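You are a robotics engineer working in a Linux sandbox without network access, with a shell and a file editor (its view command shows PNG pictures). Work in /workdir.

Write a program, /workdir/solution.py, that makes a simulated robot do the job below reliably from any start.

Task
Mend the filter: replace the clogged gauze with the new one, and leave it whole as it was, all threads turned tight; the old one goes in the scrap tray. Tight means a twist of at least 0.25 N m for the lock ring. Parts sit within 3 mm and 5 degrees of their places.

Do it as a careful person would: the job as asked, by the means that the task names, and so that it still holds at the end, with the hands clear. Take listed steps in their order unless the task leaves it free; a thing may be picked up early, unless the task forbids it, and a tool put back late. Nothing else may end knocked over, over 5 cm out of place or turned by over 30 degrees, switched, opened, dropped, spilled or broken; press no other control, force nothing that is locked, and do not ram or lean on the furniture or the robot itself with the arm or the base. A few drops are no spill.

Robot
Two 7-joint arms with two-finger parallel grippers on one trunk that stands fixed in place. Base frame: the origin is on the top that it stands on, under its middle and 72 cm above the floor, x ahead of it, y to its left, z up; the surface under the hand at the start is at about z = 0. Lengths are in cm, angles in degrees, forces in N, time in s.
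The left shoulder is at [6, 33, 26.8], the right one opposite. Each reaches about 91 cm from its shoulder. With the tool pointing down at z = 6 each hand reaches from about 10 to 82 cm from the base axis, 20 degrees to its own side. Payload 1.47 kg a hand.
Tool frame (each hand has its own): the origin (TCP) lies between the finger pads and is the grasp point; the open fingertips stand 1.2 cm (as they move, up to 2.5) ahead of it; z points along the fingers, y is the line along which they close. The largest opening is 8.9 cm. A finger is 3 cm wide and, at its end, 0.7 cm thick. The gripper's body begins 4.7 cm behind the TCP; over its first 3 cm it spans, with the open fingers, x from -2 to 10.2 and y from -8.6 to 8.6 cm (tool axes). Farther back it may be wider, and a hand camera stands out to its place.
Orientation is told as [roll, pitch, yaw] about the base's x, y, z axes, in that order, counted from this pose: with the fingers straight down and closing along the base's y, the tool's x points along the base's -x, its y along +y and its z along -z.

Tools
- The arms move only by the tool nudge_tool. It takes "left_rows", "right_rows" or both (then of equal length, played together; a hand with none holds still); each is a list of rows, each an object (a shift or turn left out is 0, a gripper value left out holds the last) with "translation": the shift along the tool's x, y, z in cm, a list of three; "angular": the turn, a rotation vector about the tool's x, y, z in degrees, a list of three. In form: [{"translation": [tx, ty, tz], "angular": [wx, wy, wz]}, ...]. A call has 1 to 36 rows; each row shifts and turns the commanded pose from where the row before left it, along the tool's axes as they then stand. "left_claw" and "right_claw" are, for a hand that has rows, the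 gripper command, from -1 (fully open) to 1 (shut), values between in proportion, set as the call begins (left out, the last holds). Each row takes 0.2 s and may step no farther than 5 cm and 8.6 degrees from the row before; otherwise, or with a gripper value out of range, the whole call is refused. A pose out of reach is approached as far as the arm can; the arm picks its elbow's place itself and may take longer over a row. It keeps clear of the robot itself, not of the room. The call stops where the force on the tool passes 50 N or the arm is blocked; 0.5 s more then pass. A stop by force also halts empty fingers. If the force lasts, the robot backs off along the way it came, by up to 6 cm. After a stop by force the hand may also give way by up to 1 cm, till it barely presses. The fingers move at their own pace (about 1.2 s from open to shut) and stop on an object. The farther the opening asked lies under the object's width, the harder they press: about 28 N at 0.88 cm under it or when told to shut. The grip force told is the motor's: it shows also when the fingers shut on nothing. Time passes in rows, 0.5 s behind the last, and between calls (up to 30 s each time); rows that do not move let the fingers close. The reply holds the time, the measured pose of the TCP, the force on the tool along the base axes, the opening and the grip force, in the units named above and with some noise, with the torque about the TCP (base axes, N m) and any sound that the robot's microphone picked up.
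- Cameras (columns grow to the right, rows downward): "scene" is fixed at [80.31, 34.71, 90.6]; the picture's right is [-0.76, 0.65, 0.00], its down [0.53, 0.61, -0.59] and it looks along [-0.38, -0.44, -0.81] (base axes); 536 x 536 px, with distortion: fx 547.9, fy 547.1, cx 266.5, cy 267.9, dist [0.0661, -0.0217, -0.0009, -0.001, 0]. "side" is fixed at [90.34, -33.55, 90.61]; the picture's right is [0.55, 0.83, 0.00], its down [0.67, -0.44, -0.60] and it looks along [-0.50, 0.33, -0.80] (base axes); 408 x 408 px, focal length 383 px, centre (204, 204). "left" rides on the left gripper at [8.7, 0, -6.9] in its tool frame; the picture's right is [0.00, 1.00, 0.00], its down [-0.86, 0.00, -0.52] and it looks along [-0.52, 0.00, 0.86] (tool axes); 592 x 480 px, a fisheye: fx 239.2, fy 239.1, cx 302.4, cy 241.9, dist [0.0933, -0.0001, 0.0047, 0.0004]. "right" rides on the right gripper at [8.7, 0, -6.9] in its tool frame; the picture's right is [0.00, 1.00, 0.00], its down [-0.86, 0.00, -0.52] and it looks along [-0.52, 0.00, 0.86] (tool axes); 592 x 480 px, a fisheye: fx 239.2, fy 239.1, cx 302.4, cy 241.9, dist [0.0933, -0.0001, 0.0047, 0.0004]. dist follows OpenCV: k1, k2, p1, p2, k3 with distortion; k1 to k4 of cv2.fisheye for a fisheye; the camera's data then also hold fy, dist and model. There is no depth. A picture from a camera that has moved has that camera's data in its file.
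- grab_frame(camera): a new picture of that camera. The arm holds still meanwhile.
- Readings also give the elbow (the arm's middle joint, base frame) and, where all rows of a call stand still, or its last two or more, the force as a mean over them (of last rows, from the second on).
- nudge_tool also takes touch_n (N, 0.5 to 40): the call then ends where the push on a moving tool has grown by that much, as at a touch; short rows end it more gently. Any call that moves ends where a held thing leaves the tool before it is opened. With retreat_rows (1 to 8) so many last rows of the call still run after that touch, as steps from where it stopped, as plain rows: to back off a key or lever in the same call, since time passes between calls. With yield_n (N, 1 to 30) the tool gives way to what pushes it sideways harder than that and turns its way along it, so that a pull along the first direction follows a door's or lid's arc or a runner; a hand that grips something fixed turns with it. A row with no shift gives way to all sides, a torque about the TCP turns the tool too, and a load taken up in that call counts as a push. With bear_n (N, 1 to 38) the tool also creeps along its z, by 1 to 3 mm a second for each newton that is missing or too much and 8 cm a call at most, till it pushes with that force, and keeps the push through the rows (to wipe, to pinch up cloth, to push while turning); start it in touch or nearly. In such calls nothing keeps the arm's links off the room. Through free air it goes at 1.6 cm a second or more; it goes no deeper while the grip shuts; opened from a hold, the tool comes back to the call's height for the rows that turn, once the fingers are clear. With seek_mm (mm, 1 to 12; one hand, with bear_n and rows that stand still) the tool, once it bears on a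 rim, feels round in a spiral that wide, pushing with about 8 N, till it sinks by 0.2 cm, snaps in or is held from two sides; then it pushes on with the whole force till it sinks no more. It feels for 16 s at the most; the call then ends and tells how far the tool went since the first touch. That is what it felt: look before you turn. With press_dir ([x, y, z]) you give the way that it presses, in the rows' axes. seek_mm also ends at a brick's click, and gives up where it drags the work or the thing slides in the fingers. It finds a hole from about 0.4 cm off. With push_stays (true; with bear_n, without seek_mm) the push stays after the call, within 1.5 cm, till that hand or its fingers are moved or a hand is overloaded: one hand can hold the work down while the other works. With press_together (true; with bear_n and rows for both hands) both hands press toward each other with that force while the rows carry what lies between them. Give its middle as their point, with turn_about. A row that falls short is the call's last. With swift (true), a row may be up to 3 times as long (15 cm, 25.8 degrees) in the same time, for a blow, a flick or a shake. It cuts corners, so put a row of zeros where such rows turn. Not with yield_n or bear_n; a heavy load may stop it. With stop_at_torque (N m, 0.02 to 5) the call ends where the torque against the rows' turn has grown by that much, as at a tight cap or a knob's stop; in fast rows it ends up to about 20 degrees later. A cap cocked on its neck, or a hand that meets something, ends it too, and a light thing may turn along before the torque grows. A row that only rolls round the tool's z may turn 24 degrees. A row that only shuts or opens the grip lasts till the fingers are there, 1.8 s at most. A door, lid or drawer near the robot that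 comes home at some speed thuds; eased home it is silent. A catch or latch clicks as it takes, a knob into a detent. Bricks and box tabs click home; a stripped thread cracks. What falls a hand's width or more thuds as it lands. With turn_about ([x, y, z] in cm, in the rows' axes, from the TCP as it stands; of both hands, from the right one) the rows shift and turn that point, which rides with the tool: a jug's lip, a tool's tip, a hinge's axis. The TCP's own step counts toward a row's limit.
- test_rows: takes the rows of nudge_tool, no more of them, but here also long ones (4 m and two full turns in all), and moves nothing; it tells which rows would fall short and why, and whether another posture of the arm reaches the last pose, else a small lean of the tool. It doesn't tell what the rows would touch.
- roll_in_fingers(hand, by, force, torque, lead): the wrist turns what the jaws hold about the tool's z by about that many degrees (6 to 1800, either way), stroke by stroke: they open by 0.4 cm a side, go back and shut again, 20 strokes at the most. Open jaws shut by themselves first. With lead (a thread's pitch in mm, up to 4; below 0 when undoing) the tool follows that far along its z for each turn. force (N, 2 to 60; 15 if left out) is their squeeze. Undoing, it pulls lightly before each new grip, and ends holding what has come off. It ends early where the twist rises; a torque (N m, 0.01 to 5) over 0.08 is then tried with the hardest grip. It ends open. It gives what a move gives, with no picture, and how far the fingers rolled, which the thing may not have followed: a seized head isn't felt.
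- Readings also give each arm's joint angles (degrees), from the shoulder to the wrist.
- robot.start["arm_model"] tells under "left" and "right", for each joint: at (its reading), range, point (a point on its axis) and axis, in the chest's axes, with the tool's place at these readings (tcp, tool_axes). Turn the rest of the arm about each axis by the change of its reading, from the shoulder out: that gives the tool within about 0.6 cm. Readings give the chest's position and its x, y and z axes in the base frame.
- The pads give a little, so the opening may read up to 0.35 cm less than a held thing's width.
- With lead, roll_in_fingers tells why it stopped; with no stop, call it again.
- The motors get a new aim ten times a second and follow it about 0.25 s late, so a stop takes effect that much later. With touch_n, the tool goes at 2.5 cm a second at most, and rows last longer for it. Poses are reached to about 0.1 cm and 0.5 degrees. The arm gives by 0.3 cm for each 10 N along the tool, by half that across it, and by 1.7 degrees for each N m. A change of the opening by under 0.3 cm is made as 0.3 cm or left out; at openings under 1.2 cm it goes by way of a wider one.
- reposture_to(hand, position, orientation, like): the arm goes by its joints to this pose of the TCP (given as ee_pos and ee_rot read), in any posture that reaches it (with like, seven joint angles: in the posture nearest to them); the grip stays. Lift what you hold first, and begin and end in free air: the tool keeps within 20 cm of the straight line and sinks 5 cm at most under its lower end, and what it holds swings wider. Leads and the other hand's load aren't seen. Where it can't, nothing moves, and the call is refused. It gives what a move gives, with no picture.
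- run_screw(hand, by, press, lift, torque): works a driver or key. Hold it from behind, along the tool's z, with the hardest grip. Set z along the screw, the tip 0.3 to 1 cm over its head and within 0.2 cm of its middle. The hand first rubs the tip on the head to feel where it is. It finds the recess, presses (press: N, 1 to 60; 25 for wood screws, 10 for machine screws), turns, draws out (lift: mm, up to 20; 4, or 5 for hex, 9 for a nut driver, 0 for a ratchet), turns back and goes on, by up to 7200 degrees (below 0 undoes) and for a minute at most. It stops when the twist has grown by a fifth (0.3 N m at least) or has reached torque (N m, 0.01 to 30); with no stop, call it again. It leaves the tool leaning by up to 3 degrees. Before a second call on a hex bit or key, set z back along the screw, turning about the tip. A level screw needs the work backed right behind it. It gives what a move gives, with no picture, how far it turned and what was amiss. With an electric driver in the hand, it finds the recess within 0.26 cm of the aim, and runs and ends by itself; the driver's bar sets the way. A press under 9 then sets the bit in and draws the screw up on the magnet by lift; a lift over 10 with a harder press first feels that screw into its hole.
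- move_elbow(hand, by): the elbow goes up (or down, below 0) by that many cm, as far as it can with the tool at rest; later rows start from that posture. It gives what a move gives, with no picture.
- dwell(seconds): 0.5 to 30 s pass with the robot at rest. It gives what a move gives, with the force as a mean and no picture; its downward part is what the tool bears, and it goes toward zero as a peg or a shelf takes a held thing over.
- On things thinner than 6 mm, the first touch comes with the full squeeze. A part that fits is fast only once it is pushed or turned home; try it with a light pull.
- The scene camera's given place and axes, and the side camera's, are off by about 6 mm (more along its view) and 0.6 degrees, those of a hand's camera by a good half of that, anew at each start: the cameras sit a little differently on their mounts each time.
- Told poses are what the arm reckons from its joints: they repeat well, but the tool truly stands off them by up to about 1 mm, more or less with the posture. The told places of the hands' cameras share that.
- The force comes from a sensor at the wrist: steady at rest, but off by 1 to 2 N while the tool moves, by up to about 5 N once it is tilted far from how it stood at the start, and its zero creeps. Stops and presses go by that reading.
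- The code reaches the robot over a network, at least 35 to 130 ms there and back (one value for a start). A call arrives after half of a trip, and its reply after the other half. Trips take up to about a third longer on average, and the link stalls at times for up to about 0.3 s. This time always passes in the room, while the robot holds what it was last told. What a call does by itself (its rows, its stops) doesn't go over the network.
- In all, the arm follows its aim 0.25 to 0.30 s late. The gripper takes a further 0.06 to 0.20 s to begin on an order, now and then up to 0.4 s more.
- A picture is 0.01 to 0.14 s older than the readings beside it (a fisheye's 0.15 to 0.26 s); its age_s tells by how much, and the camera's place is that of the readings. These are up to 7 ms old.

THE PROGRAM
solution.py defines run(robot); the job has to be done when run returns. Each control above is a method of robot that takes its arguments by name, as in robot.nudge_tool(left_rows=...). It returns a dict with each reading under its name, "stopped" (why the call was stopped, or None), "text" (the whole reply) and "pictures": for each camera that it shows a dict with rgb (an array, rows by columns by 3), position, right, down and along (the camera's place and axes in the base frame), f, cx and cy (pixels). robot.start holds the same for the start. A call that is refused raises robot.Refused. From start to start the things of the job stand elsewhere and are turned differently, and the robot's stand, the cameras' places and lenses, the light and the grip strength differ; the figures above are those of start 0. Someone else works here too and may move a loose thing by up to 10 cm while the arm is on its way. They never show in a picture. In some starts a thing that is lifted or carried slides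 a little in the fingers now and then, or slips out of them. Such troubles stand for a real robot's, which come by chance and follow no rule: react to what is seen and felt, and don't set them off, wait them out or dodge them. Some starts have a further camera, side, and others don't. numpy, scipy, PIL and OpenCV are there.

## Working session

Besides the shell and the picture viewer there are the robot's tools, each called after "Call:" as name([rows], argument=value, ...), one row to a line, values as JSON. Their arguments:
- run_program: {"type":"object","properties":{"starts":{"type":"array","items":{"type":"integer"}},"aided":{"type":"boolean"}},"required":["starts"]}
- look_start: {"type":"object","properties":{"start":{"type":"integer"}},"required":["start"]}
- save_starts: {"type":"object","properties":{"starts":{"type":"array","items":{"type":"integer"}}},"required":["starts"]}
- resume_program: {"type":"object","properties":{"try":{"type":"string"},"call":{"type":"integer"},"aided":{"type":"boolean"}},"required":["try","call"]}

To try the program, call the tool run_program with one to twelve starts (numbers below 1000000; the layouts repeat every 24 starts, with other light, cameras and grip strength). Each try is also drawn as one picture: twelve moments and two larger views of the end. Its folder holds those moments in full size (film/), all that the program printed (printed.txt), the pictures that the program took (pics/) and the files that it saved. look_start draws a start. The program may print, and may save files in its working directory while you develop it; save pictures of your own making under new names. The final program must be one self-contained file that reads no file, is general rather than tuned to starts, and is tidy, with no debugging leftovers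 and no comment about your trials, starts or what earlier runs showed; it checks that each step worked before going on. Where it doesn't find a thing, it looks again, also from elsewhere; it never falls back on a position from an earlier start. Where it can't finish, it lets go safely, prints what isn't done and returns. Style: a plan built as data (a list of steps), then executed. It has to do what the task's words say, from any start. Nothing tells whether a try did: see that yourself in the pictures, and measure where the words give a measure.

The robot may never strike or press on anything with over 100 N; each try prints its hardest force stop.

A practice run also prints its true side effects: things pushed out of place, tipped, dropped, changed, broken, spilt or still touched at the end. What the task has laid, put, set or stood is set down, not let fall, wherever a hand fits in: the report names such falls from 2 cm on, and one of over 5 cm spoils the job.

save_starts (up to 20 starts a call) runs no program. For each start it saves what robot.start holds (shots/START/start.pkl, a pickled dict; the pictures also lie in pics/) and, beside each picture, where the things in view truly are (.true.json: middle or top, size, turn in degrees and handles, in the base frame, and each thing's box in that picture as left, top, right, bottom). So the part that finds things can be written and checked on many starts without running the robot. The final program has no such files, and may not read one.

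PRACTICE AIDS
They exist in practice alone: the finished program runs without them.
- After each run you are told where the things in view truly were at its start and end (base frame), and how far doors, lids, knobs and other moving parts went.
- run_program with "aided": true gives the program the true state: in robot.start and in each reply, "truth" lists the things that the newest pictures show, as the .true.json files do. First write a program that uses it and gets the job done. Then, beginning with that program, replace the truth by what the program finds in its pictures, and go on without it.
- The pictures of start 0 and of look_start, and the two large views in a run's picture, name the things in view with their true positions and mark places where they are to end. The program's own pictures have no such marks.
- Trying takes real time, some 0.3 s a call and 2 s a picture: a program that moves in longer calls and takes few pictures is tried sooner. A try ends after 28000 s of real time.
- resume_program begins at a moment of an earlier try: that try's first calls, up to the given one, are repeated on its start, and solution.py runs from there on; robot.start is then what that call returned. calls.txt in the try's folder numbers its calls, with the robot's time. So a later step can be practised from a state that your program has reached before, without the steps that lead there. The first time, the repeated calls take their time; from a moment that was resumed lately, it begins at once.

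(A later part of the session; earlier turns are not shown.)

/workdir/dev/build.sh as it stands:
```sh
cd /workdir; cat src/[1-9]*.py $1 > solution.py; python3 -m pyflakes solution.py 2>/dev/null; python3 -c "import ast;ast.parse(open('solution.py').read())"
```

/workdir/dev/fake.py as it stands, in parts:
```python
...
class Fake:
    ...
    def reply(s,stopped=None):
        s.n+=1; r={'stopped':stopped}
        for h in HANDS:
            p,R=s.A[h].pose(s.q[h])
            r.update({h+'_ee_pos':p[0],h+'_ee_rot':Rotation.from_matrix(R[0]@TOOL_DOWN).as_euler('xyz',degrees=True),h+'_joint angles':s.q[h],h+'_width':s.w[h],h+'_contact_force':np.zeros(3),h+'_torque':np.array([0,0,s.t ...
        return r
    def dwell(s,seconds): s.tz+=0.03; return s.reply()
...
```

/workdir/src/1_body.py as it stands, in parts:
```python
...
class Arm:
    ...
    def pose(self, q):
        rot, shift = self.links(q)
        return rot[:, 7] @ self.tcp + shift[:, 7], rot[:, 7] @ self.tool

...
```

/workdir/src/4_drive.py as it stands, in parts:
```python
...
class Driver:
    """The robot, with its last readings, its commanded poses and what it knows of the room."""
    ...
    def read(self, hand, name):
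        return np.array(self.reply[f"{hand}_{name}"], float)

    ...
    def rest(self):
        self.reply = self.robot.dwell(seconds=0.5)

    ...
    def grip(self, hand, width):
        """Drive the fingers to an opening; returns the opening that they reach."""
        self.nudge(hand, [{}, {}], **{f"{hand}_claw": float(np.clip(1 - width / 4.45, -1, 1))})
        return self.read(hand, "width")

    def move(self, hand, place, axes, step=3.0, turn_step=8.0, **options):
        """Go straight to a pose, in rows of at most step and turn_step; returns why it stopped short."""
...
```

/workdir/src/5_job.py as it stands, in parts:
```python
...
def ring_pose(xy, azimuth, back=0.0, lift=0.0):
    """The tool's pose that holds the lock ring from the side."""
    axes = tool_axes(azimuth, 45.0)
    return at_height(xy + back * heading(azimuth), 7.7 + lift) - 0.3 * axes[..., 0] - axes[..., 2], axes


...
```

```bash
cd /workdir; cut -c1-210 runs/031_start1/log.txt | awk '/twist/{t=t" "$0; n++; if(n%4==0){print t; t=""}; next} {print}' | cut -c1-230
```

```text
#0 t0 STEP look over the table
#13 t20 survey [-10. -80.  63.  50.] [ 35.14 -24.14 276.94] {'filter': array([  9.5, -14.5,  90. ]), 'tray': array([ 15., -48., 100.]), 'stand': array([13.5,  9. ,  0. ]), 'new gauze': array([ 2., 23.,  0.])}
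#13 t20 STEP learn how the hand cameras sit
   took left option [-150.    0.] slack 4.2 [ 85.  -0.   0. 110.   0.  70. 115.] strain 1
   #20 posture off [61.  2. 27. 94. -1. 84.  3.] [ 21.  -0. -21.  -0.   1.   0.  -1.]
   took left option [30.  0.] slack 2.2 [ 79.   3.   8. 114.  -0.  64. -63.] strain 17
   took left option [-60.   0.] slack 5.6 [  75.   -0.   11.  106.    0.   75. -154.] strain 22
   took left option [150.   0.] slack 3.7 [ 71.   3.  15. 112.  -1.  66.  57.] strain 31
   #33 posture off [ 83.  -1.  -2. 108.  -1.  72. -22.] [-17.  -0.  17.   0.   1.  -0.  -0.]
   #34 posture off [ 89.   0.  -2. 110.   0.  70. -33.] [-20.   0.  20.  -0.  -0.   0.   0.]
   took left option [60.  0.] slack 3.7 [ 69.   0.  18. 110.  -0.  70. -33.] strain 37
   leftover 0.07 of 5
   took right option [-60.   0.] slack 7.1 [ 80. -62.   0. 154.   0.  88. -40.] strain 1
   took right option [120.   0.] slack 3.3 [ 56. -67.  18. 161.  16.  86. 122.] strain 59
   took right option [-150.    0.] slack 6.3 [ 82. -63.  -1. 150.  -1.  93.  52.] strain 3
   took right option [30.  0.] slack 4.1 [  84.  -65.   -3.  160.   -3.   85. -127.] strain 11
   took right option [0. 0.] slack 4.6 [ 81. -64.   1. 155.   1.  89. -98.] strain 3
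   leftover 0.06 of 5
#60 t95 mounts {'left': array([-0.04, -0.43,  0.5 ,  0.16, -0.12, -0.13]), 'right': array([-0.2 ,  0.3 ,  0.2 , -0.25, -0.22, -0.07])} [  8.38 -14.72  90.  ]
#60 t95 STEP put the magnet rod in its stand
#60 t95 hold right magnet rod 0.0
   took right option 45.0 slack 2.3 [  82.  -59.   -2.  155.   -1.   84. -144.] strain 6
#64 t102 measure filter knob expected [  8.38 -14.72] 16.9 true [  9.  -15.   16.9   0. ] error [-0.18 -0.1 ] found [  8.82 -15.1 ] score 0.40
#77 inhand magnet rod lean 0.0 off [-0.13  0.01 -0.04] tilt 0 width 2.41
   took right option -60.0 slack 3.0 [ 76.  -5.   2. 135.   0.  50. -42.] strain 5
#81 inhand magnet rod lean 0.0 off [-0.09  0.01 -0.09] tilt 0 width 2.41
#81 t125 measure stand stand expected [13.5  9. ] 3.0 true [13.  9.  3.  0.] error [-0.16 -0.06] found [12.84  8.94] score 0.49
#85 t134 put magnet rod [0. 0.] short -0.05
   took right option -60.0 slack 2.7 [ 74.  -6.   5. 136.   0.  50. -41.] strain 10
#91 t140 measure stand knob expected [12.84  8.94] 6.6 true [12.9  8.8  6.6  0. ] error [-0.22  0.  ] found [12.68  8.8 ] score 0.44
#91 t140 STEP break the lock ring loose
   took right option 15.0 slack 2.2 [ 110.  -41.  -60.  147.   -0.   89. -127.] strain 99
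#96 t147 measure filter canister expected [  8.82 -15.1 ] 15.2 true [  9.  -15.   15.2   0. ] error [-0.02 -0.02] found [  8.98 -15.02] score 0.42
#112 t174 STEP run the lock ring off
   #126 posture off [ 84.   2.   2. 113.  -0.  66.  87.] [-20.   0.  20.  -0.  -1.   0.   1.]
   took left option -180.0 slack 2.7 [ 64.   2.  22. 112.  -1.  66.  87.] strain 45
#128 t201 measure filter canister expected [  8.98 -15.02] 15.2 true [  9.  -15.   15.2   0. ] error [ 0.08 -0.04] found [  9.08 -15.04] score 0.51
#137 t217 stroke 120 10.88 None [ 71.  12.  15. 124.  -4.  44. 150.]
#143 t228 stroke 120 10.94 None [ 71.  12.  16. 124.  -4.  45. 150.]
#149 t239 stroke 120 11.03 None [ 71.  12.  16. 124.  -4.  45. 150.]
#157 t252 stroke 120 11.07 None [ 71.  12.  16. 124.  -4.  45. 150.]
#165 t264 stroke 120 11.13 None [ 71.  12.  16. 124.  -4.  45. 150.]
#171 t275 stroke 120 11.19 None [ 71.  12.  16. 124.  -4.  45. 150.]
#181 t290 stroke 120 11.26 None [ 70.  11.  16. 124.  -5.  45. 150.]
#187 t300 stroke 120 11.31 None [ 70.  12.  17. 123.  -5.  45. 150.]
#193 t311 stroke 120 11.37 None [ 70.  12.  17. 124.  -5.  45. 150.]
#199 t321 stroke 120 11.39 None [ 69.  11.  17. 124.  -4.  45. 150.]
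#205 t331 stroke 120 11.41 None [ 69.  11.  18. 124.  -5.  45. 150.]
#208 t336 STEP set the canister and ring aside
#208 t336 hold left canister 0.0
   took left option 165.0 slack 2.9 [ 68.  -1.  23. 115.   0.  65.  76.] strain 46
#212 t341 measure filter canister expected [  9.08 -15.04] 15.2 true [  9.  -15.   15.2   0. ] error [ 0.02 -0.02] found [  9.02 -15.02] score 0.47
#223 inhand canister lean 0.0 off [-0.01 -0.04 -0.05] tilt 0 width 4.33
   took left option -135.0 slack 3.5 [ 57. -22.   1. 150.   0.  53. 102.] strain 2
#227 inhand canister lean 0.0 off [ 0.09 -0.03 -0.06] tilt 0 width 4.33
#227 t364 measure canister None expected [27.  8.] 0.0 true None error None found [27.  8.] score 0.00
#231 t370 put canister [0. 0.] short 0.02
   took left option -135.0 slack 3.5 [ 54. -22.   4. 149.   2.  53. 102.] strain 10
#237 t377 measure canister canister expected [27.  8.] 7.8 true [27.   8.   7.8  0. ] error [0.06 0.  ] found [27.06  8.  ] score 0.47
#237 t377 STEP set the flow baffle aside
#237 t377 hold left flow baffle 0.0
   took left option 165.0 slack 3.4 [ 75.   1.  14. 116.  -1.  64.  74.] strain 29
#241 t382 measure filter baffle expected [  9.02 -15.02] 13.9 true [  9.  -15.   13.9   0. ] error [-0.02  0.  ] found [  8.98 -15.  ] score 0.49
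#253 inhand flow baffle lean 0.0 off [ 0.04 -0.1  -0.01] tilt 0 width 3.11
   took left option 15.0 slack 2.6 [ 54.  18.  46. 122. -17.  47. -55.] strain 108
#258 inhand flow baffle lean 0.0 off [ 0.08  0.06 -0.1 ] tilt 0 width 3.11
#258 t409 measure flow baffle None expected [ -3. -16.] 0.0 true None error None found [ -3. -16.] score 0.00
#264 t417 put flow baffle [0. 0.] short -0.05
   took left option 15.0 slack 2.7 [ 53.  18.  47. 122. -18.  47. -54.] strain 110
#270 t423 measure flow baffle baffle expected [ -3. -16.] 1.8 true [ -3.  -16.    1.8   0. ] error [0.06 0.02] found [ -2.94 -15.98] score 0.46
#270 t423 STEP put the clogged gauze in the scrap tray
#270 t423 hold right clogged gauze 20.0
   took right option 45.0 slack 4.2 [  73.  -32.   -6.  146.    4.   84. -158.] strain 11
#284 t447 measure filter gauze expected [  8.98 -15.  ] 12.8 true [  9.  -15.   12.8   0. ] error [-0.18 -0.04] found [  8.82 -15.04] score 0.41
#295 inhand clogged gauze lean 20.0 off [-0.1  -0.06 -0.02] tilt 1 width 2.89
   took right option -75.0 slack 2.8 [ -29.  -31.  -36.  152.  -12.   74. -157.] strain 82
#300 inhand clogged gauze lean 20.0 off [-0.06  0.   -0.03] tilt 1 width 2.89
#300 t472 measure tray None expected [ 15. -48.] 0.4 true [ 15.5 -47.1   2.5   0. ] error [0.5 0.1] found [ 16. -47.] score 0.00
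#304 t478 put clogged gauze [0. 0.] short 0.03
   took right option -75.0 slack 2.4 [ -45.  -28.  -18.  153.   -3.   73. -163.] strain 36
#310 t485 measure tray gauze expected [ 16. -47.] 6.2 true [ 16.1 -47.1   6.2   0. ] error [-0.14  0.1 ] found [ 15.96 -47.  ] score 0.49
#310 t485 STEP fit the new gauze
#310 t485 hold left new gauze 45.0
   took left option -75.0 slack 1.1 [ 139.  -14.  -52.  144.    0.   88. -164.] strain 97
#320 t503 measure new gauze gauze expected [ 2. 23.] 5.8 true [ 1.8 22.9  5.8  0. ] error [ 0.  -0.1] found [ 1.8 22.8] score 0.40
#333 inhand new gauze lean 45.0 off [0.17 0.07 0.12] tilt 0 width 2.89
   took left option 15.0 slack 3.6 [  74.   11.  -19.  113.   46.   80. -128.] strain 66
#337 inhand new gauze lean 45.0 off [ 0.1  -0.    0.09] tilt 0 width 2.89
#337 t528 measure filter cup expected [  8.82 -15.04] 8.2 true [  9.  -15.    8.2   0. ] error [ 0.28 -0.02] found [  9.28 -15.02] score 0.47
#349 t543 put new gauze [0. 0.] short -0.01
   took left option 15.0 slack 3.7 [  62.   11.   -6.  112.   44.   80. -127.] strain 63
#355 t549 measure filter gauze expected [  9.28 -15.02] 12.8 true [  9.1 -15.   12.8   0. ] error [0.14 0.  ] found [  9.24 -15.  ] score 0.45
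#355 t549 STEP fit the flow baffle
#355 t549 hold left flow baffle 0.0
   took left option -15.0 slack 2.5 [ 58.  20.  42. 119. -18.  48. -84.] strain 100
#361 t556 measure flow baffle baffle expected [ -2.94 -15.98] 1.8 true [ -3.  -16.    1.8   0. ] error [ 0.   -0.04] found [ -3.   -16.04] score 0.45
#372 inhand flow baffle lean 0.0 off [0.09 0.02 0.03] tilt 0 width 3.15
   took left option -60.0 slack 2.7 [  83.    7.    2.  109.   -0.   65. -154.] strain 5
#377 inhand flow baffle lean 0.0 off [0.1  0.04 0.02] tilt 0 width 3.15
#377 t578 measure filter gauze expected [  9.24 -15.  ] 12.8 true [  9.1 -15.   12.8   0. ] error [ 0.08 -0.02] found [  9.18 -15.02] score 0.48
#385 t587 put flow baffle [0. 0.] short 0.06
   took left option -60.0 slack 2.8 [  80.    6.    5.  109.   -0.   65. -154.] strain 11
#391 t593 measure filter baffle expected [  9.18 -15.02] 13.9 true [  9.1 -15.   13.9   0. ] error [ 0.14 -0.08] found [  9.24 -15.08] score 0.46
#391 t593 STEP fit the canister and ring
#391 t593 hold left canister 0.0
   took left option 0.0 slack 2.6 [  50.  -17.   -5.  145.   -2.   52. -134.] strain 12
#396 t600 measure canister canister expected [27.06  8.  ] 7.8 true [27.   8.   7.8  0. ] error [0.06 0.  ] found [27.06  8.  ] score 0.46
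#407 inhand canister lean 0.0 off [ 0.09  0.02 -0.03] tilt 1 width 4.33
   took left option 45.0 slack 2.4 [ 77.  -4.   5. 118.   1.  65. -54.] strain 11
#410 inhand canister lean 0.0 off [ 0.08  0.07 -0.06] tilt 0 width 4.33
#410 t622 measure filter baffle expected [  9.24 -15.08] 13.9 true [  9.1 -15.   13.9   0. ] error [ 0.04 -0.04] found [  9.14 -15.04] score 0.49
#417 t640 put canister [0. 0.] short 0.03
   took left option 45.0 slack 2.4 [ 74.  -4.   8. 119.   0.  65. -53.] strain 17
#423 t647 measure filter canister expected [  9.14 -15.04] 15.2 true [  9.  -15.1  15.2   0. ] error [0.08 0.02] found [  9.08 -15.08] score 0.46
#423 t647 STEP run the lock ring on
   took left option -180.0 slack 2.6 [ 71.   2.  15. 112.  -0.  66.  87.] strain 31
#428 t656 measure filter canister expected [  9.08 -15.08] 15.2 true [  9.  -15.1  15.2   0. ] error [0.04 0.02] found [  9.04 -15.08] score 0.49
#439 t674 stroke 120 11.37 None [ 62.  12.  25. 124.  -7.  46.  32.]
#445 t684 stroke 120 11.31 None [ 58.  13.  29. 123.  -8.  46.  33.]
#451 t696 stroke 120 11.24 None [ 56.  13.  32. 123. -10.  46.  33.]
#457 t706 stroke 120 11.17 None [ 53.  14.  35. 124. -11.  46.  34.]
#463 t718 stroke 120 11.12 None [ 51.  14.  37. 123. -12.  46.  35.]
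#469 t730 stroke 120 11.04 None [ 49.  14.  38. 124. -13.  46.  36.]
#477 t743 stroke 120 10.98 None [ 48.  15.  40. 123. -13.  46.  36.]
#483 t754 stroke 120 10.92 None [ 47.  15.  41. 124. -14.  46.  37.]
#489 t766 stroke 120 10.86 None [ 46.  16.  42. 123. -14.  46.  37.]
#495 t776 stroke 120 10.79 None [ 45.  16.  43. 123. -15.  46.  38.]
#505 t791 stroke 120 10.82 stopped in row 6 (left hand): the torque grew by the amount asked; the commanded pose is now the measured one [ 54.  14.  34. 124. -10.  45. 108.]
#508 t796 STEP tighten the lock ring
   #511 posture off [  57.   -2.    8.  128.   50.   63. -105.] [-18.   0.  18.  -0.   0.   0.  -1.]
   #512 posture off [  58.   -0.    6.  130.   54.   61. -118.] [-20.   0.  20.  -0.   0.   0.  -0.]
   took left option 30.0 slack 1.8 [  38.    0.   26.  130.   54.   61. -118.] strain 123
#514 t806 measure filter canister expected [  9.04 -15.08] 15.2 true [  9.  -15.1  15.2   0. ] error [0.16 0.08] found [  9.16 -15.02] score 0.48
 #107 t163 twist [-0.09 -0.09 -0.09] #523 t820 twist [0.04 0.03 0.04] #528 t825 twist [ 0.23 -0.69  0.52] #532 t829 twist [ 0.41  0.3  -0.36]
 #536 t833 twist [ 0.62 -0.62  0.59] #540 t837 twist [-0.03 -0.56  0.57] #544 t841 twist [ 0.3  -0.24  0.26] #548 t845 twist [0.32 0.56 0.32]
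 #552 t849 twist [ 0.48 -0.4   0.17] #556 t853 twist [0.17 0.06 0.07] #560 t857 twist [ 0.45 -0.41  0.69] #564 t861 twist [0.18 0.08 0.67]
 #568 t865 twist [0.78 0.22 0.1 ] #572 t869 twist [ 0.2   0.5  -0.07] #576 t873 twist [ 0.82 -0.39 -0.07] #580 t877 twist [ 0.54 -0.36  0.79]
 #584 t881 twist [0.14 0.33 0.21] #588 t885 twist [0.8  0.22 0.15] #592 t889 twist [ 0.78 -0.39  0.16] #596 t893 twist [ 0.67 -0.38  0.74]
 #600 t897 twist [0.22 0.26 0.13] #604 t901 twist [-0.14  0.48 -0.41] #608 t905 twist [-0.04  0.47 -0.13] #612 t909 twist [ 0.73 -0.45 -0.13]
 #616 t913 twist [-0.01  0.2   0.2 ] #620 t917 twist [ 0.47 -0.06  0.31] #624 t921 twist [ 0.    0.04 -0.04] #628 t925 twist [-0.4   0.08  0.11]
 #632 t929 twist [-0.58  0.59 -0.6 ] #636 t933 twist [-0.4   0.62  0.33] #640 t937 twist [0.06 0.05 0.03] #644 t941 twist [ 0.4  -0.22  0.58]
 #648 t945 twist [-0.47 -0.16  0.25] #652 t949 twist [ 0.05  0.07 -0.05] #656 t953 twist [ 0.52 -0.71 -0.19] #660 t957 twist [-0.08 -0.18  0.48]
 #664 t961 twist [ 0.56 -0.03 -0.13] #668 t965 twist [ 0.51 -0.73 -0.14] #672 t969 twist [-0.14 -0.77  0.44] #676 t973 twist [-0.62  0.43  0.11]
 #680 t977 twist [-0.45  0.4  -0.77] #684 t981 twist [-0.3   0.13 -0.37] #688 t985 twist [ 0.47  0.11 -0.36] #692 t989 twist [ 0.43 -0.72 -0.39]
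 #696 t993 twist [ 0.53 -0.59 -0.33] #700 t997 twist [ 0.15 -0.33  0.4 ] #704 t1001 twist [ 0.01  0.53 -0.59] #708 t1005 twist [-0.05 -0.   -0.06]
#723 t1022 STEP run the lock ring on
   #726 posture off [ 73.   1.   7. 113.   6.  69.  55.] [-22.  -0.  22.   0.  -0.  -0.   0.]
   took left option -180.0 slack 2.7 [ 78.   2.   9. 113.  -0.  66.  86.] strain 17
#729 t1033 measure filter canister expected [  9.16 -15.02] 15.2 true [  9.  -15.1  15.2   0. ] error [0.1  0.04] found [  9.1  -15.06] score 0.50
#738 t1048 stroke 120 10.83 stopped in row 4 (left hand): the torque grew by the amount asked; the commanded pose is now the measured one [ 81.  12.   6. 124.  -2.  44. 112.]
#741 t1053 STEP tighten the lock ring
   took left option 45.0 slack 1.8 [  72.   -8.   -4.  140.   62.   47. -111.] strain 76
#747 t1062 measure filter canister expected [  9.1  -15.06] 15.2 true [  9.  -15.1  15.2   0. ] error [0.04 0.1 ] found [  9.04 -15.  ] score 0.44
 #712 t1009 twist [ 0.61 -0.52  0.02] #716 t1013 twist [ 0.53  0.23 -0.18] #720 t1017 twist [ 0.59 -0.44  0.57] #758 t1078 twist [-0.03 -0.02 -0.03]
#774 t1096 STEP fit the magnet rod
#774 t1096 hold left magnet rod 0.0
   took left option 120.0 slack 2.4 [106. -53. -30. 166. -26.  65.  38.] strain 85
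#780 t1104 measure stand knob expected [12.68  8.8 ] 6.6 true [12.9  8.8  6.6  0. ] error [-0.02  0.06] found [12.88  8.86] score 0.48
#791 inhand magnet rod lean 0.0 off [-0.06  0.02 -0.06] tilt 0 width 2.41
   took left option 45.0 slack 2.5 [ 86.  -1.  -1. 113.  -0.  68. -50.] strain 1
#795 inhand magnet rod lean 0.0 off [-0.02  0.03  0.01] tilt 0 width 2.41
#795 t1125 measure filter canister expected [  9.04 -15.  ] 15.2 true [  9.  -15.1  15.2   0. ] error [ 0.08 -0.02] found [  9.08 -15.12] score 0.43
#801 t1138 put magnet rod [0. 0.] short 0.01
   took left option 45.0 slack 2.4 [ 83.  -1.   2. 113.   0.  68. -50.] strain 4
#807 t1144 measure filter knob expected [  9.08 -15.12] 16.9 true [  9.  -15.1  16.9   0. ] error [0.02 0.04] found [  9.02 -15.06] score 0.39
#807 t1144 STEP take the hands away
   #812 posture off [-75.   1.  -5.  92. -19.  79.   1.] [ 21.   0. -21.   0.   0.  -0.  -0.]
```

View /workdir/runs/031_start1/film.png

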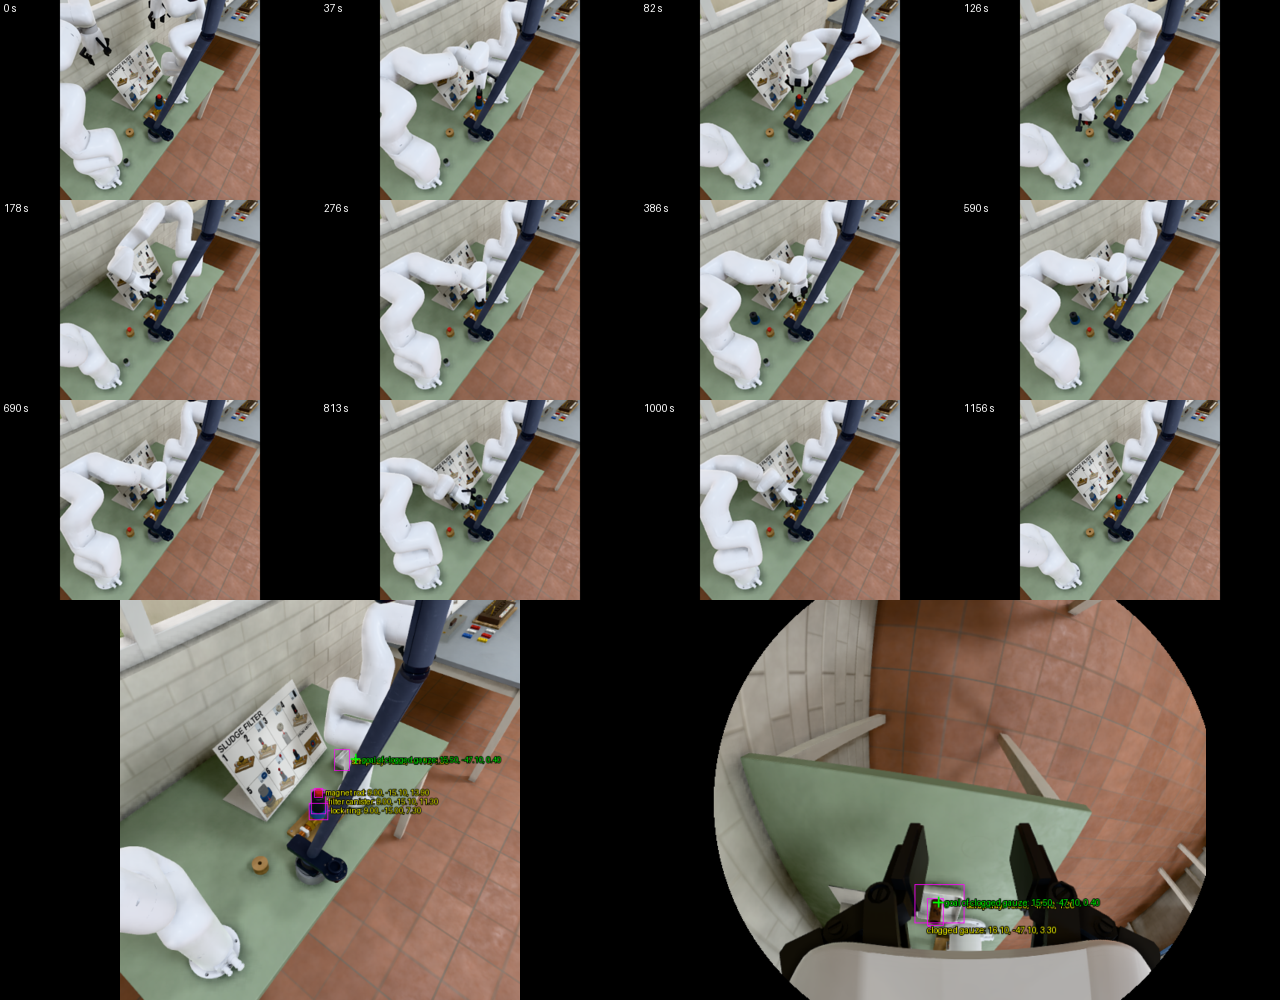

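```bash
cd /workdir; ls -l --time-style=full-iso runs/031_start1 runs/031_start11 | cut -c1-120; grep -n "twist" runs/031_start1/log.txt | tail -5; echo; grep -A30 "STEP tighten" runs/031_start11/log.txt | cut -c1-160 | head -24; sed -n 520,530p runs/031_start1/calls.txt | cut -c1-300; cat dev/lib.py; cat dev/e22.py
```

```text
runs/031_start1:
total 21516
-rw-r--r-- 1 agent agent    17398 1970-01-01 00:00:00.000000000 +0000 calls.txt
drwxr-xr-x 2 agent agent     4096 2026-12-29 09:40:02.667070924 +0000 film
-rw-r--r-- 1 agent agent  1121945 1970-01-01 00:00:00.000000000 +0000 film.png
-rw-r--r-- 1 agent agent    15080 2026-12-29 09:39:30.104357846 +0000 log.txt
drwxr-xr-x 2 agent agent     4096 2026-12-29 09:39:22.815658980 +0000 pics
-rw-r--r-- 1 agent agent      127 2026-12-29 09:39:31.735069793 +0000 printed.txt
-rw-r--r-- 1 agent agent 20784265 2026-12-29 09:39:31.743069794 +0000 shots.pkl
-rw-r--r-- 1 agent agent    69826 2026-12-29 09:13:30.851594744 +0000 solution.py

runs/031_start11:
total 19916
-rw-r--r-- 1 agent agent    12809 1970-01-01 00:00:00.000000000 +0000 calls.txt
drwxr-xr-x 2 agent agent     4096 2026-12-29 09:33:38.175056871 +0000 film
-rw-r--r-- 1 agent agent  1140538 1970-01-01 00:00:00.000000000 +0000 film.png
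-rw-r--r-- 1 agent agent    12050 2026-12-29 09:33:06.163055701 +0000 log.txt
drwxr-xr-x 2 agent agent     4096 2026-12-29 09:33:06.063910736 +0000 pics
-rw-r--r-- 1 agent agent      129 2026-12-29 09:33:11.672321442 +0000 printed.txt
-rw-r--r-- 1 agent agent 19135481 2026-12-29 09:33:11.679055903 +0000 shots.pkl
-rw-r--r-- 1 agent agent    69826 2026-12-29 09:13:30.915434670 +0000 solution.py
184:#720 t1017 twist [ 0.59 -0.44  0.57]
193:#758 t1078 twist [-0.03 -0.02 -0.03]
194:#763 t1084 twist [ 0.25  0.33 -0.12]
195:#767 t1088 twist [0.16 0.47 0.23]
196:#771 t1092 twist [ 0.78  0.79 -0.09]

#466 t735 STEP tighten the lock ring
   took right option 105.0 slack 3.1 [ 48.  25.  13.  94. -35.  98. 143.] strain 53
#470 t740 measure filter canister expected [41.22 -4.96] 15.2 true [41.1 -5.  15.2  0. ] error [0.14 0.  ] found [41.24 -5.  ] score 0.44
#485 t759 twist [0.03 0.05 0.02]
#490 t764 twist [0.55 0.13 0.29]
#494 t768 twist [0.3  0.47 0.56]
#498 t772 twist [-0.29  0.35 -0.23]
#502 t777 twist [0.45 0.51 0.41]
#506 t781 twist [-0.17  0.59 -0.41]
#510 t785 twist [0.57 0.15 0.49]
#514 t789 twist [-0.3   0.38 -0.37]
#518 t793 twist [ 0.14  0.6  -0.38]
#522 t797 twist [ 0.55 -0.17 -0.35]
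#526 t801 twist [ 0.67  0.17 -0.06]
#530 t805 twist [-0.34  0.43  0.16]
#534 t809 twist [-0.01  0.44 -0.25]
#538 t813 twist [0.4  0.3  0.75]
#542 t817 twist [ 0.74  0.5  -0.22]
#546 t821 twist [ 0.25 -0.07  0.19]
#550 t825 twist [ 0.35 -0.2   0.44]
#554 t829 twist [ 0.   -0.31 -0.33]
#558 t833 twist [0.35 0.52 0.68]
#561 t838 STEP fit the magnet rod
#561 t838 hold right magnet rod 0.0
520 816.5 s dwell
521 817.6 s dwell
522 818.6 s dwell
523 819.7 s dwell
524 821.1 s nudge_tool
525 822.1 s nudge_tool
526 823.1 s dwell
527 824.2 s dwell
528 825.3 s dwell
529 826.1 s nudge_tool
530 827.1 s dwell
import numpy as np, cv2, pickle
from scipy.spatial.transform import Rotation as Rot
R0=np.diag([-1.,1.,-1.])
def rpy2R(rpy): return Rot.from_euler('xyz',rpy,degrees=True).as_matrix()@R0
def R2rpy(R): return Rot.from_matrix(R@R0.T).as_euler('xyz',degrees=True)
def show(r,h,tag=''):
    print(tag,'t',r['t'],h[0],r[h+'_ee_pos'],r[h+'_ee_rot'],'F',r[h+'_contact_force'],'T',r[h+'_torque'],'w',r[h+'_width'],'g',r[h+'_finger_force'],'q',[round(a) for a in r[h+'_joint angles']],(r['stopped'] or '')[:110])
def cw(w): return float(np.clip(1-2*w/8.9,-1,1))
class Bot:
    def __init__(s,robot):
        s.r=robot; s.last=robot.start; s.n=0
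        s.cmd={h:s.pose(h) for h in ('left','right')}
    def pose(s,h): return np.array(s.last[h+'_ee_pos'],float),rpy2R(s.last[h+'_ee_rot'])
    def sync(s,h): s.cmd[h]=s.pose(h)
    def rows(s,h,p1,R1,step=4.5,ang=8.0):
        p0,Ra=s.cmd[h]
        rv=Rot.from_matrix(Ra.T@R1).as_rotvec()
        n=int(max(1,np.ceil(np.linalg.norm(p1-p0)/step),np.ceil(np.degrees(np.linalg.norm(rv))/ang)))
        out=[];R=Ra
        for i in range(n):
            out.append({'translation':(R.T@((p1-p0)/n)).tolist(),'angular':np.degrees(rv/n).tolist()})
            R=R@Rot.from_rotvec(rv/n).as_matrix()
        return out
    def go(s,h,p,rpy=None,step=4.5,ang=8.0,claw=None,verbose=True,**kw):
        p=np.array(p,float)
        R=s.cmd[h][1] if rpy is None else rpy2R(rpy)
        rows=s.rows(h,p,R,step,ang)
        while rows:
            a={h+'_rows':rows[:36]}; rows=rows[36:]
            if claw is not None: a[h+'_claw']=claw
            s.last=s.r.nudge_tool(**a,**kw)
            if s.last['stopped']: break
        s.cmd[h]=(p,R)
        if s.last['stopped'] or (np.linalg.norm(s.last[h+'_contact_force'])<2 and np.linalg.norm(s.pose(h)[0]-p)>0.4): s.sync(h)
        if verbose: show(s.last,h,'go')
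        return s.last
    def nudge(s,h,rows,tag='nudge',claw=None,**kw):
        if claw is not None: kw[h+'_claw']=claw
        s.last=s.r.nudge_tool(**{h+'_rows':rows},**kw); show(s.last,h,tag); return s.last
    def claw(s,h,c,n=1):
        s.last=s.r.nudge_tool(**{h+'_rows':[{}]*n,h+'_claw':c}); show(s.last,h,'claw'); return s.last
    def call(s,name,**kw):
        r=getattr(s.r,name)(**kw)
        if 't' in r and 'left_ee_pos' in r:
            s.last=r
            if 'hand' in kw: s.sync(kw['hand']); show(r,kw['hand'],name)
        print('   ',[l for l in r['text'].split('\n') if not l.startswith(('t:','left_','right_','chest'))]); return r
    def pic(s,cam,name=None):
        r=s.r.grab_frame(camera=cam); p=r['pictures'][cam]
        if name:
            pickle.dump({'pic':p,'read':{k:v for k,v in s.last.items() if k!='pictures'}},open(name+'.pkl','wb'))
        return p
def truth(b,cam='scene',only=None):
    r=b.r.grab_frame(camera=cam)
    T=r['truth']
    if isinstance(T,dict): T=T.get('things',T)
    for t in T:
        if only is None or any(o in t['name'] for o in only): print('   ',*[v for k,v in t.items() if k!='box'])
def where(b,name,cams=('side','scene','right')):
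    for c in cams:
        T=b.r.grab_frame(camera=c)['truth']
        if isinstance(T,dict): T=T.get('things',T)
        for t in T:
            if t['name']==name:
                print('   ',name,t['centre'],t['yaw'],t['tilt'],t['foot_top_z']); return np.array(t['centre'])
def exact(b,h,p,rpy=None):
    b.go(h,p,rpy,verbose=False); b.last=b.r.dwell(seconds=0.5)
    for i in range(3):
        e=np.array(p)-b.pose(h)[0]
        if np.abs(e).max()<0.04: break
        R=b.cmd[h][1]
        b.last=b.r.nudge_tool(**{h+'_rows':[{'translation':(R.T@e).tolist()},{},{}]})
    show(b.last,h,'exact%d'%i)
def run(robot):
    b=Bot(robot); h='right'; p,R=b.pose(h); show(b.last,h,'start')
    b.go(h,p-[0,0,1.6],step=0.5,touch_n=3); print(b.last['text'][-300:]); b.call('dwell',seconds=0.5); show(b.last,h)
    b.go(h,p+[0,0,3],verbose=False)
    for tn in (2,3,4):
      for step in (0.15,0.5):
        out=[]
        for k in range(6):
            for z in (1,3):
                b.last=b.r.dwell(seconds=0.5); b.sync(h); z0=b.pose(h)[0][2]
                b.go(h,p+[0,0,z],step=step,touch_n=tn,verbose=False)
                if b.last['stopped']: out.append((z,round(b.pose(h)[0][2]-z0,2)))
        print(tn,step,out)
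```

```bash
cd /workdir; grep -A5 "STEP break" runs/031_start11/log.txt | cut -c1-200; grep -n "SLID\|inhand" runs/031_start11/log.txt | cut -c1-140; grep "measure" runs/031_start11/log.txt | cut -c1-200; ls dev/e*.py; grep -l "ring" dev/e*.py; sed -n 95,115p runs/031_start11/calls.txt
```

```text
#103 t160 STEP break the lock ring loose
   took right option 75.0 slack 2.9 [ 52.  39.  -3.  70. -17. 112. 154.] strain 31
#108 t168 measure filter canister expected [41.18 -5.12] 15.2 true [41.  -5.  15.2  0. ] error [ 0.2  -0.02] found [41.2  -5.02] score 0.47
#117 t182 twist [0.07 0.04 0.04]
#122 t193 STEP run the lock ring off
   took right option -150.0 slack 4.4 [ 35.  -4.   3. 119.   0.  65.   8.] strain 6
22:#70 inhand magnet rod lean 0.0 off [-0.1  -0.03  0.  ] tilt 0 width 2.37
24:#73 inhand magnet rod lean 0.0 off [-0.14  0.    0.01] tilt 0 width 2.37
49:#185 inhand canister lean 0.0 off [ 0.13  0.06 -0.08] tilt 0 width 4.32
51:#190 inhand canister lean 0.0 off [ 0.15  0.03 -0.03] tilt 0 width 4.32
60:#220 inhand flow baffle lean 0.0 off [0.25 0.04 0.04] tilt 0 width 3.17
62:#223 inhand flow baffle lean 0.0 off [ 0.25 -0.05  0.03] tilt 0 width 3.17
71:#264 inhand clogged gauze lean 0.0 off [ 0.11  0.01 -0.01] tilt 0 width 2.88
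73:#267 inhand clogged gauze lean 0.0 off [0.06 0.02 0.04] tilt 0 width 2.88
76:#270 inhand clogged gauze lean 0.0 off [0.1  0.01 0.02] tilt 0 width 2.88
85:#308 inhand new gauze lean 0.0 off [ 0.04 -0.02 -0.04] tilt 0 width 2.88
87:#312 inhand new gauze lean 0.0 off [ 0.05 -0.03 -0.  ] tilt 0 width 2.88
100:#381 inhand flow baffle lean 0.0 off [-0.16 -0.04 -0.06] tilt 0 width 3.14
102:#385 inhand flow baffle lean 0.0 off [-0.13  0.01  0.  ] tilt 0 width 3.14
111:#418 inhand canister lean 0.0 off [-0.12  0.01  0.  ] tilt 0 width 4.22
113:#421 inhand canister lean 0.0 off [-0.04 -0.   -0.06] tilt 0 width 4.22
151:#579 inhand magnet rod lean 0.0 off [0.15 0.   0.04] tilt 2 width 2.4
153:#583 inhand magnet rod lean 0.0 off [ 0.09  0.08 -0.02] tilt 1 width 2.4
#59 t101 measure filter knob expected [41.46 -5.14] 16.9 true [41.  -5.  16.9  0. ] error [ 0.18 -0.12] found [41.18 -5.12] score 0.40
#73 t122 measure stand stand expected [ 37. -29.] 3.0 true [ 37. -29.   3.   0.] error [0.12 0.08] found [ 37.12 -28.92] score 0.51
#103 t160 measure stand knob expected [ 37.12 -28.92] 6.6 true [ 37.  -28.8   6.6   0. ] error [0.18 0.  ] found [ 37.18 -28.8 ] score 0.48
#108 t168 measure filter canister expected [41.18 -5.12] 15.2 true [41.  -5.  15.2  0. ] error [ 0.2  -0.02] found [41.2  -5.02] score 0.47
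#126 t201 measure filter canister expected [41.2  -5.02] 15.2 true [41.  -5.  15.2  0. ] error [0.16 0.  ] found [41.16 -5.  ] score 0.47
#166 t298 measure filter canister expected [41.16 -5.  ] 15.2 true [41.1 -5.  15.2  0. ] error [ 0.12 -0.02] found [41.22 -5.02] score 0.48
#190 t329 measure canister None expected [ 28. -11.] 0.0 true None error None found [ 28. -11.] score 0.00
#204 t347 measure canister canister expected [ 28. -11.] 7.8 true [ 27.9 -10.9   7.8   0. ] error [ 0.22 -0.06] found [ 28.12 -10.96] score 0.53
#208 t352 measure filter baffle expected [41.22 -5.02] 13.9 true [41.  -5.  13.9  0. ] error [ 0.28 -0.04] found [41.28 -5.04] score 0.44
#223 t375 measure flow baffle None expected [52. 10.] 0.0 true None error None found [52. 10.] score 0.00
#237 t391 measure flow baffle baffle expected [52. 10.] 1.8 true [51.8 10.2  1.8  0. ] error [ 0.24 -0.08] found [52.04 10.12] score 0.50
#245 t404 measure filter gauze expected [41.28 -5.04] 12.8 true [41.  -5.1 12.8  0. ] error [-0.04  0.  ] found [40.96 -5.1 ] score 0.46
#267 t433 measure tray None expected [48. 29.] 0.4 true [47.5 28.9  2.5  0. ] error [-1.5  0.1] found [46. 29.] score 0.00
#270 t437 measure tray None expected [46. 29.] 0.4 true [47.5 28.9  2.5  0. ] error [-1.5  0.1] found [46. 29.] score 0.00
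#282 t450 measure tray gauze expected [46. 29.] 6.2 true [46.  29.1  6.2  0. ] error [-0.04 -0.04] found [45.96 29.06] score 0.57
#289 t464 measure new gauze gauze expected [ 37.5 -37.5] 5.8 true [ 37.  -37.7   5.8   0. ] error [0.16 0.02] found [ 37.16 -37.68] score 0.40
#312 t494 measure filter cup expected [40.96 -5.1 ] 8.2 true [41.  -5.   8.2  0. ] error [ 0.02 -0.08] found [41.02 -5.08] score 0.40
#364 t552 measure filter gauze expected [41.02 -5.08] 12.8 true [40.9 -5.  12.8  0. ] error [ 0.1  -0.04] found [41.   -5.04] score 0.48
#368 t556 measure flow baffle baffle expected [52.04 10.12] 1.8 true [51.8 10.2  1.8  0. ] error [ 0.16 -0.06] found [51.96 10.14] score 0.45
#385 t578 measure filter gauze expected [41.   -5.04] 12.8 true [40.9 -5.  12.8  0. ] error [ 0.16 -0.06] found [41.06 -5.06] score 0.47
#403 t598 measure filter baffle expected [41.06 -5.06] 13.9 true [40.9 -5.1 13.9  0. ] error [0.12 0.  ] found [41.02 -5.1 ] score 0.44
#407 t605 measure canister canister expected [ 28.12 -10.96] 7.8 true [ 27.9 -10.9   7.8   0. ] error [ 0.18 -0.06] found [ 28.08 -10.96] score 0.48
#421 t628 measure filter baffle expected [41.02 -5.1 ] 13.9 true [40.9 -5.1 13.9  0. ] error [0.22 0.  ] found [41.12 -5.1 ] score 0.50
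#432 t650 measure filter canister expected [41.12 -5.1 ] 15.2 true [41.  -5.  15.2  0. ] error [ 0.18 -0.08] found [41.18 -5.08] score 0.51
#436 t655 measure filter canister expected [41.18 -5.08] 15.2 true [41.  -5.  15.2  0. ] error [0.22 0.04] found [41.22 -4.96] score 0.46
#463 t730 stroke 300 10.79 stopped in row 26 (right hand): the torque grew by the amount asked; the commanded pose is now the measured one [ 38.   6.   1. 131.  -0.  43. 144.]
#470 t740 measure filter canister expected [41.22 -4.96] 15.2 true [41.1 -5.  15.2  0. ] error [0.14 0.  ] found [41.24 -5.  ] score 0.44
#566 t844 measure stand knob expected [ 37.18 -28.8 ] 6.6 true [ 37.  -28.8   6.6   0. ] error [ 0.2  -0.02] found [ 37.2  -28.82] score 0.47
#583 t868 measure filter canister expected [41.24 -5.  ] 15.2 true [41.1 -5.  15.2  0. ] error [0.1 0. ] found [41.2 -5. ] score 0.47
#599 t890 measure filter knob expected [41.2 -5. ] 16.9 true [41.1 -5.1 16.9  0. ] error [0.26 0.06] found [41.36 -5.04] score 0.40
dev/e1.py
dev/e10.py
dev/e11.py
dev/e12.py
dev/e13.py
dev/e14.py
dev/e15.py
dev/e16.py
dev/e17.py
dev/e18.py
dev/e19.py
dev/e2.py
dev/e20.py
dev/e21.py
dev/e22.py
dev/e3.py
dev/e4.py
dev/e5.py
dev/e6.py
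dev/e7.py
dev/e8.py
dev/e9.py
dev/e11.py
dev/e12.py
dev/e5.py
dev/e6.py
dev/e7.py
95 148.7 s nudge_tool
96 149.8 s dwell
97 154.6 s nudge_tool
98 156.0 s nudge_tool
99 157.4 s nudge_tool
100 158.4 s nudge_tool
101 159.4 s reposture_to
102 160.5 s dwell
103 160.6 s grab_frame
104 162.7 s nudge_tool
105 165.3 s reposture_to
106 166.9 s reposture_to
107 168.0 s dwell
108 168.1 s grab_frame
109 170.0 s nudge_tool
110 171.1 s dwell
111 175.3 s nudge_tool
112 177.1 s nudge_tool
113 177.9 s nudge_tool
114 179.0 s dwell
115 180.1 s dwell
```

```bash
cd /workdir; cat > dev/x0.py <<'EOF'

np.set_printoptions(precision=2, suppress=True, linewidth=220)
def things(r):
    T=r.get('truth') or []
    return T.get('things',T) if isinstance(T,dict) else T
def true(robot,cam,name):
    for t in things(robot.grab_frame(camera=cam)):
        if t['name']==name: return t
def tz(d,h,xy):
    lever,force=(d.pose(h)[0][:2]-xy)/100,d.read(h,'contact_force')
    return d.read(h,'torque')[2]+lever[0]*force[1]-lever[1]*force[0]
def az(d,h):
    a=d.pose(h)[1]; return np.degrees(np.arctan2(-a[0,1],a[1,1]))
EOF
cat > dev/x1.py <<'EOF'
def run(robot):
    d=Driver(robot); h='right'; xy=np.array([41.2,-5.02]); a=75.0
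    def sample(tag,n=6,pic=True):
        T=[];F=[];W=[]
        for _ in range(n):
            d.rest(); T.append(tz(d,h,xy)); F.append(d.read(h,'contact_force')); W.append((d.read(h,'width'),d.read(h,'finger_force')))
        t=true(robot,h,'lock ring') if pic else None
        print(tag,'az %.1f'%az(d,h),'T',np.array(T),'mean %.2f'%np.mean(T),'F',np.mean(F,0).round(1),'w',np.mean(W,0),'ring',t and (t['yaw'],t['centre']))
    sample('open',2)
    d.grip(h,4.9); print(d.reply['text']); sample('gripped',8)
    d.reply=robot.dwell(seconds=3); print(d.reply['text'])
    for s in [1]*6+[-1]*14:
        a+=s; d.move(h,*ring_pose(xy,a)); sample('cmd %.0f'%a)
    d.grip(h,7.5); sample('open',2)
EOF
cat dev/x0.py dev/x1.py > /tmp/x.py; sh dev/build.sh /tmp/x.py
```

```text
(no output)
```

Call:
resume_program(try="runs/031_start11", call=117, aided=true)

```text
start 11: the program ran to its end; ended at 350 s after 178 calls; force stops 0; side effects: none; picture: runs/032_start11/film.png
truly, at the start (base frame, cm): gauze middle [37.0, -37.7, 2.9], turned 18.0 degrees; filter canister middle [41.0, -5.0, 11.3], turned 90.0 degrees; magnet rod middle [41.0, -5.0, 13.9], turned 90.0 degrees; lock ring middle [41.0, -5.0, 7.3], turned 90.0 degrees; scrap top [47.5, 28.9, 0.4], turned 92.0 degrees; magnet stand middle [37.0, -29.0, 1.5], turned 90.0 degrees; leaflet middle [23.8, 26.8, 13.3], turned 94.0 degrees; scrap tray middle [47.5, 28.9, 1.3], turned 92.0 degrees
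truly, at the end (base frame, cm): gauze middle [37.0, -37.7, 2.9], turned 18.0 degrees; filter canister middle [41.0, -5.0, 11.3], turned 90.0 degrees; magnet rod middle [37.0, -28.8, 3.6], turned -46.0 degrees; lock ring middle [41.0, -5.0, 7.3], turned 82.0 degrees; scrap top [47.5, 28.9, 0.4], turned 92.0 degrees; magnet stand middle [37.0, -28.9, 1.5], turned 90.0 degrees; scrap tray middle [47.5, 28.9, 1.3], turned 92.0 degrees; leaflet middle [23.8, 26.8, 13.3], turned 94.0 degrees
08 -0.  ] mean -0.10 F [-2.6  2.   1.1] w [ 5.92 26.88] ring (92.0, [41.0, -5.0, 7.3])
cmd 78 az 78.1 T [ 0.14  0.14  0.15  0.05 -0.1  -0.1 ] mean 0.05 F [-3.2  1.4  1. ] w [ 5.92 27.03] ring (93.0, [41.0, -5.0, 7.3])
cmd 79 az 79.2 T [-0.08 -0.04 -0.13  0.11  0.03  0.02] mean -0.01 F [-3.1  1.3  0.8] w [ 5.92 27.12] ring (93.0, [41.0, -5.0, 7.3])
cmd 80 az 80.1 T [-0.04 -0.03 -0.05 -0.04 -0.   -0.03] mean -0.03 F [-2.5  2.   1.4] w [ 5.92 26.8 ] ring (94.0, [41.0, -5.0, 7.3])
cmd 81 az 81.1 T [-0.04 -0.   -0.02 -0.    0.01 -0.02] mean -0.01 F [-2.7  2.3  1.6] w [ 5.92 27.2 ] ring (96.0, [41.0, -5.0, 7.3])
cmd 80 az 80.2 T [ 0.06  0.02  0.03  0.03 -0.02  0.05] mean 0.03 F [-4.5  0.4  2.4] w [ 5.92 27.08] ring (95.0, [41.0, -5.0, 7.3])
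cmd 79 az 79.3 T [0.15 0.13 0.15 0.12 0.07 0.12] mean 0.12 F [-4.7  0.2  1.8] w [ 5.92 27.03] ring (94.0, [41.0, -5.0, 7.3])
cmd 78 az 78.2 T [ 0.19  0.15 -0.08 -0.12 -0.13 -0.02] mean -0.00 F [-4.9  0.3  2.9] w [ 5.92 27.03] ring (92.0, [41.0, -5.0, 7.3])
cmd 77 az 77.3 T [ 0.18  0.19 -0.14 -0.16 -0.19 -0.2 ] mean -0.05 F [-4.3  0.4  2.8] w [ 5.92 26.82] ring (91.0, [41.0, -5.0, 7.3])
cmd 76 az 76.2 T [ 0.23  0.2   0.26  0.06 -0.2  -0.05] mean 0.08 F [-5.   0.5  3. ] w [ 5.92 26.82] ring (90.0, [41.0, -5.0, 7.3])
cmd 75 az 75.3 T [ 0.12 -0.03 -0.19 -0.17 -0.11  0.27] mean -0.02 F [-4.6  0.7  3. ] w [ 5.92 27.17] ring (89.0, [41.0, -5.0, 7.3])
cmd 74 az 74.4 T [0.27 0.24 0.08 0.3  0.19 0.34] mean 0.24 F [-4.9  0.3  3.4] w [ 5.92 26.87] ring (88.0, [41.0, -5.0, 7.3])
cmd 73 az 73.5 T [ 0.35  0.29  0.26  0.41 -0.05 -0.17] mean 0.18 F [-4.8  0.4  2.4] w [ 5.92 26.87] ring (87.0, [41.0, -5.0, 7.3])
cmd 72 az 72.4 T [0.44 0.31 0.13 0.43 0.41 0.43] mean 0.36 F [-5.5 -0.2  2.4] w [ 5.92 27.17] ring (87.0, [41.0, -5.0, 7.3])
cmd 71 az 71.7 T [0.47 0.41 0.4  0.34 0.31 0.24] mean 0.36 F [-4.1  0.2  2.5] w [ 5.92 26.9 ] ring (86.0, [41.0, -5.0, 7.3])
cmd 70 az 70.5 T [0.49 0.42 0.14 0.39 0.37 0.46] mean 0.38 F [-4.7 -0.1  3.2] w [ 5.92 27.2 ] ring (85.0, [41.0, -5.0, 7.3])
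cmd 69 az 69.7 T [0.54 0.28 0.31 0.33 0.38 0.01] mean 0.31 F [-3.1  1.7  2.1] w [ 5.92 27.13] ring (84.0, [41.0, -5.0, 7.3])
cmd 68 az 68.5 T [0.51 0.38 0.24 0.46 0.44 0.5 ] mean 0.42 F [-5.  -0.8  3.8] w [ 5.92 27.2 ] ring (83.0, [41.0, -5.0, 7.3])
cmd 67 az 67.5 T [0.38 0.51 0.45 0.4  0.46 0.53] mean 0.46 F [-3.3  1.1  1.6] w [ 5.92 26.98] ring (82.0, [41.0, -5.0, 7.3])
open az 67.5 T [ 0. -0.] mean -0.00 F [0.2 0.6 0.8] w [7.55 0.1 ] ring (82.0, [41.0, -5.0, 7.3])
```

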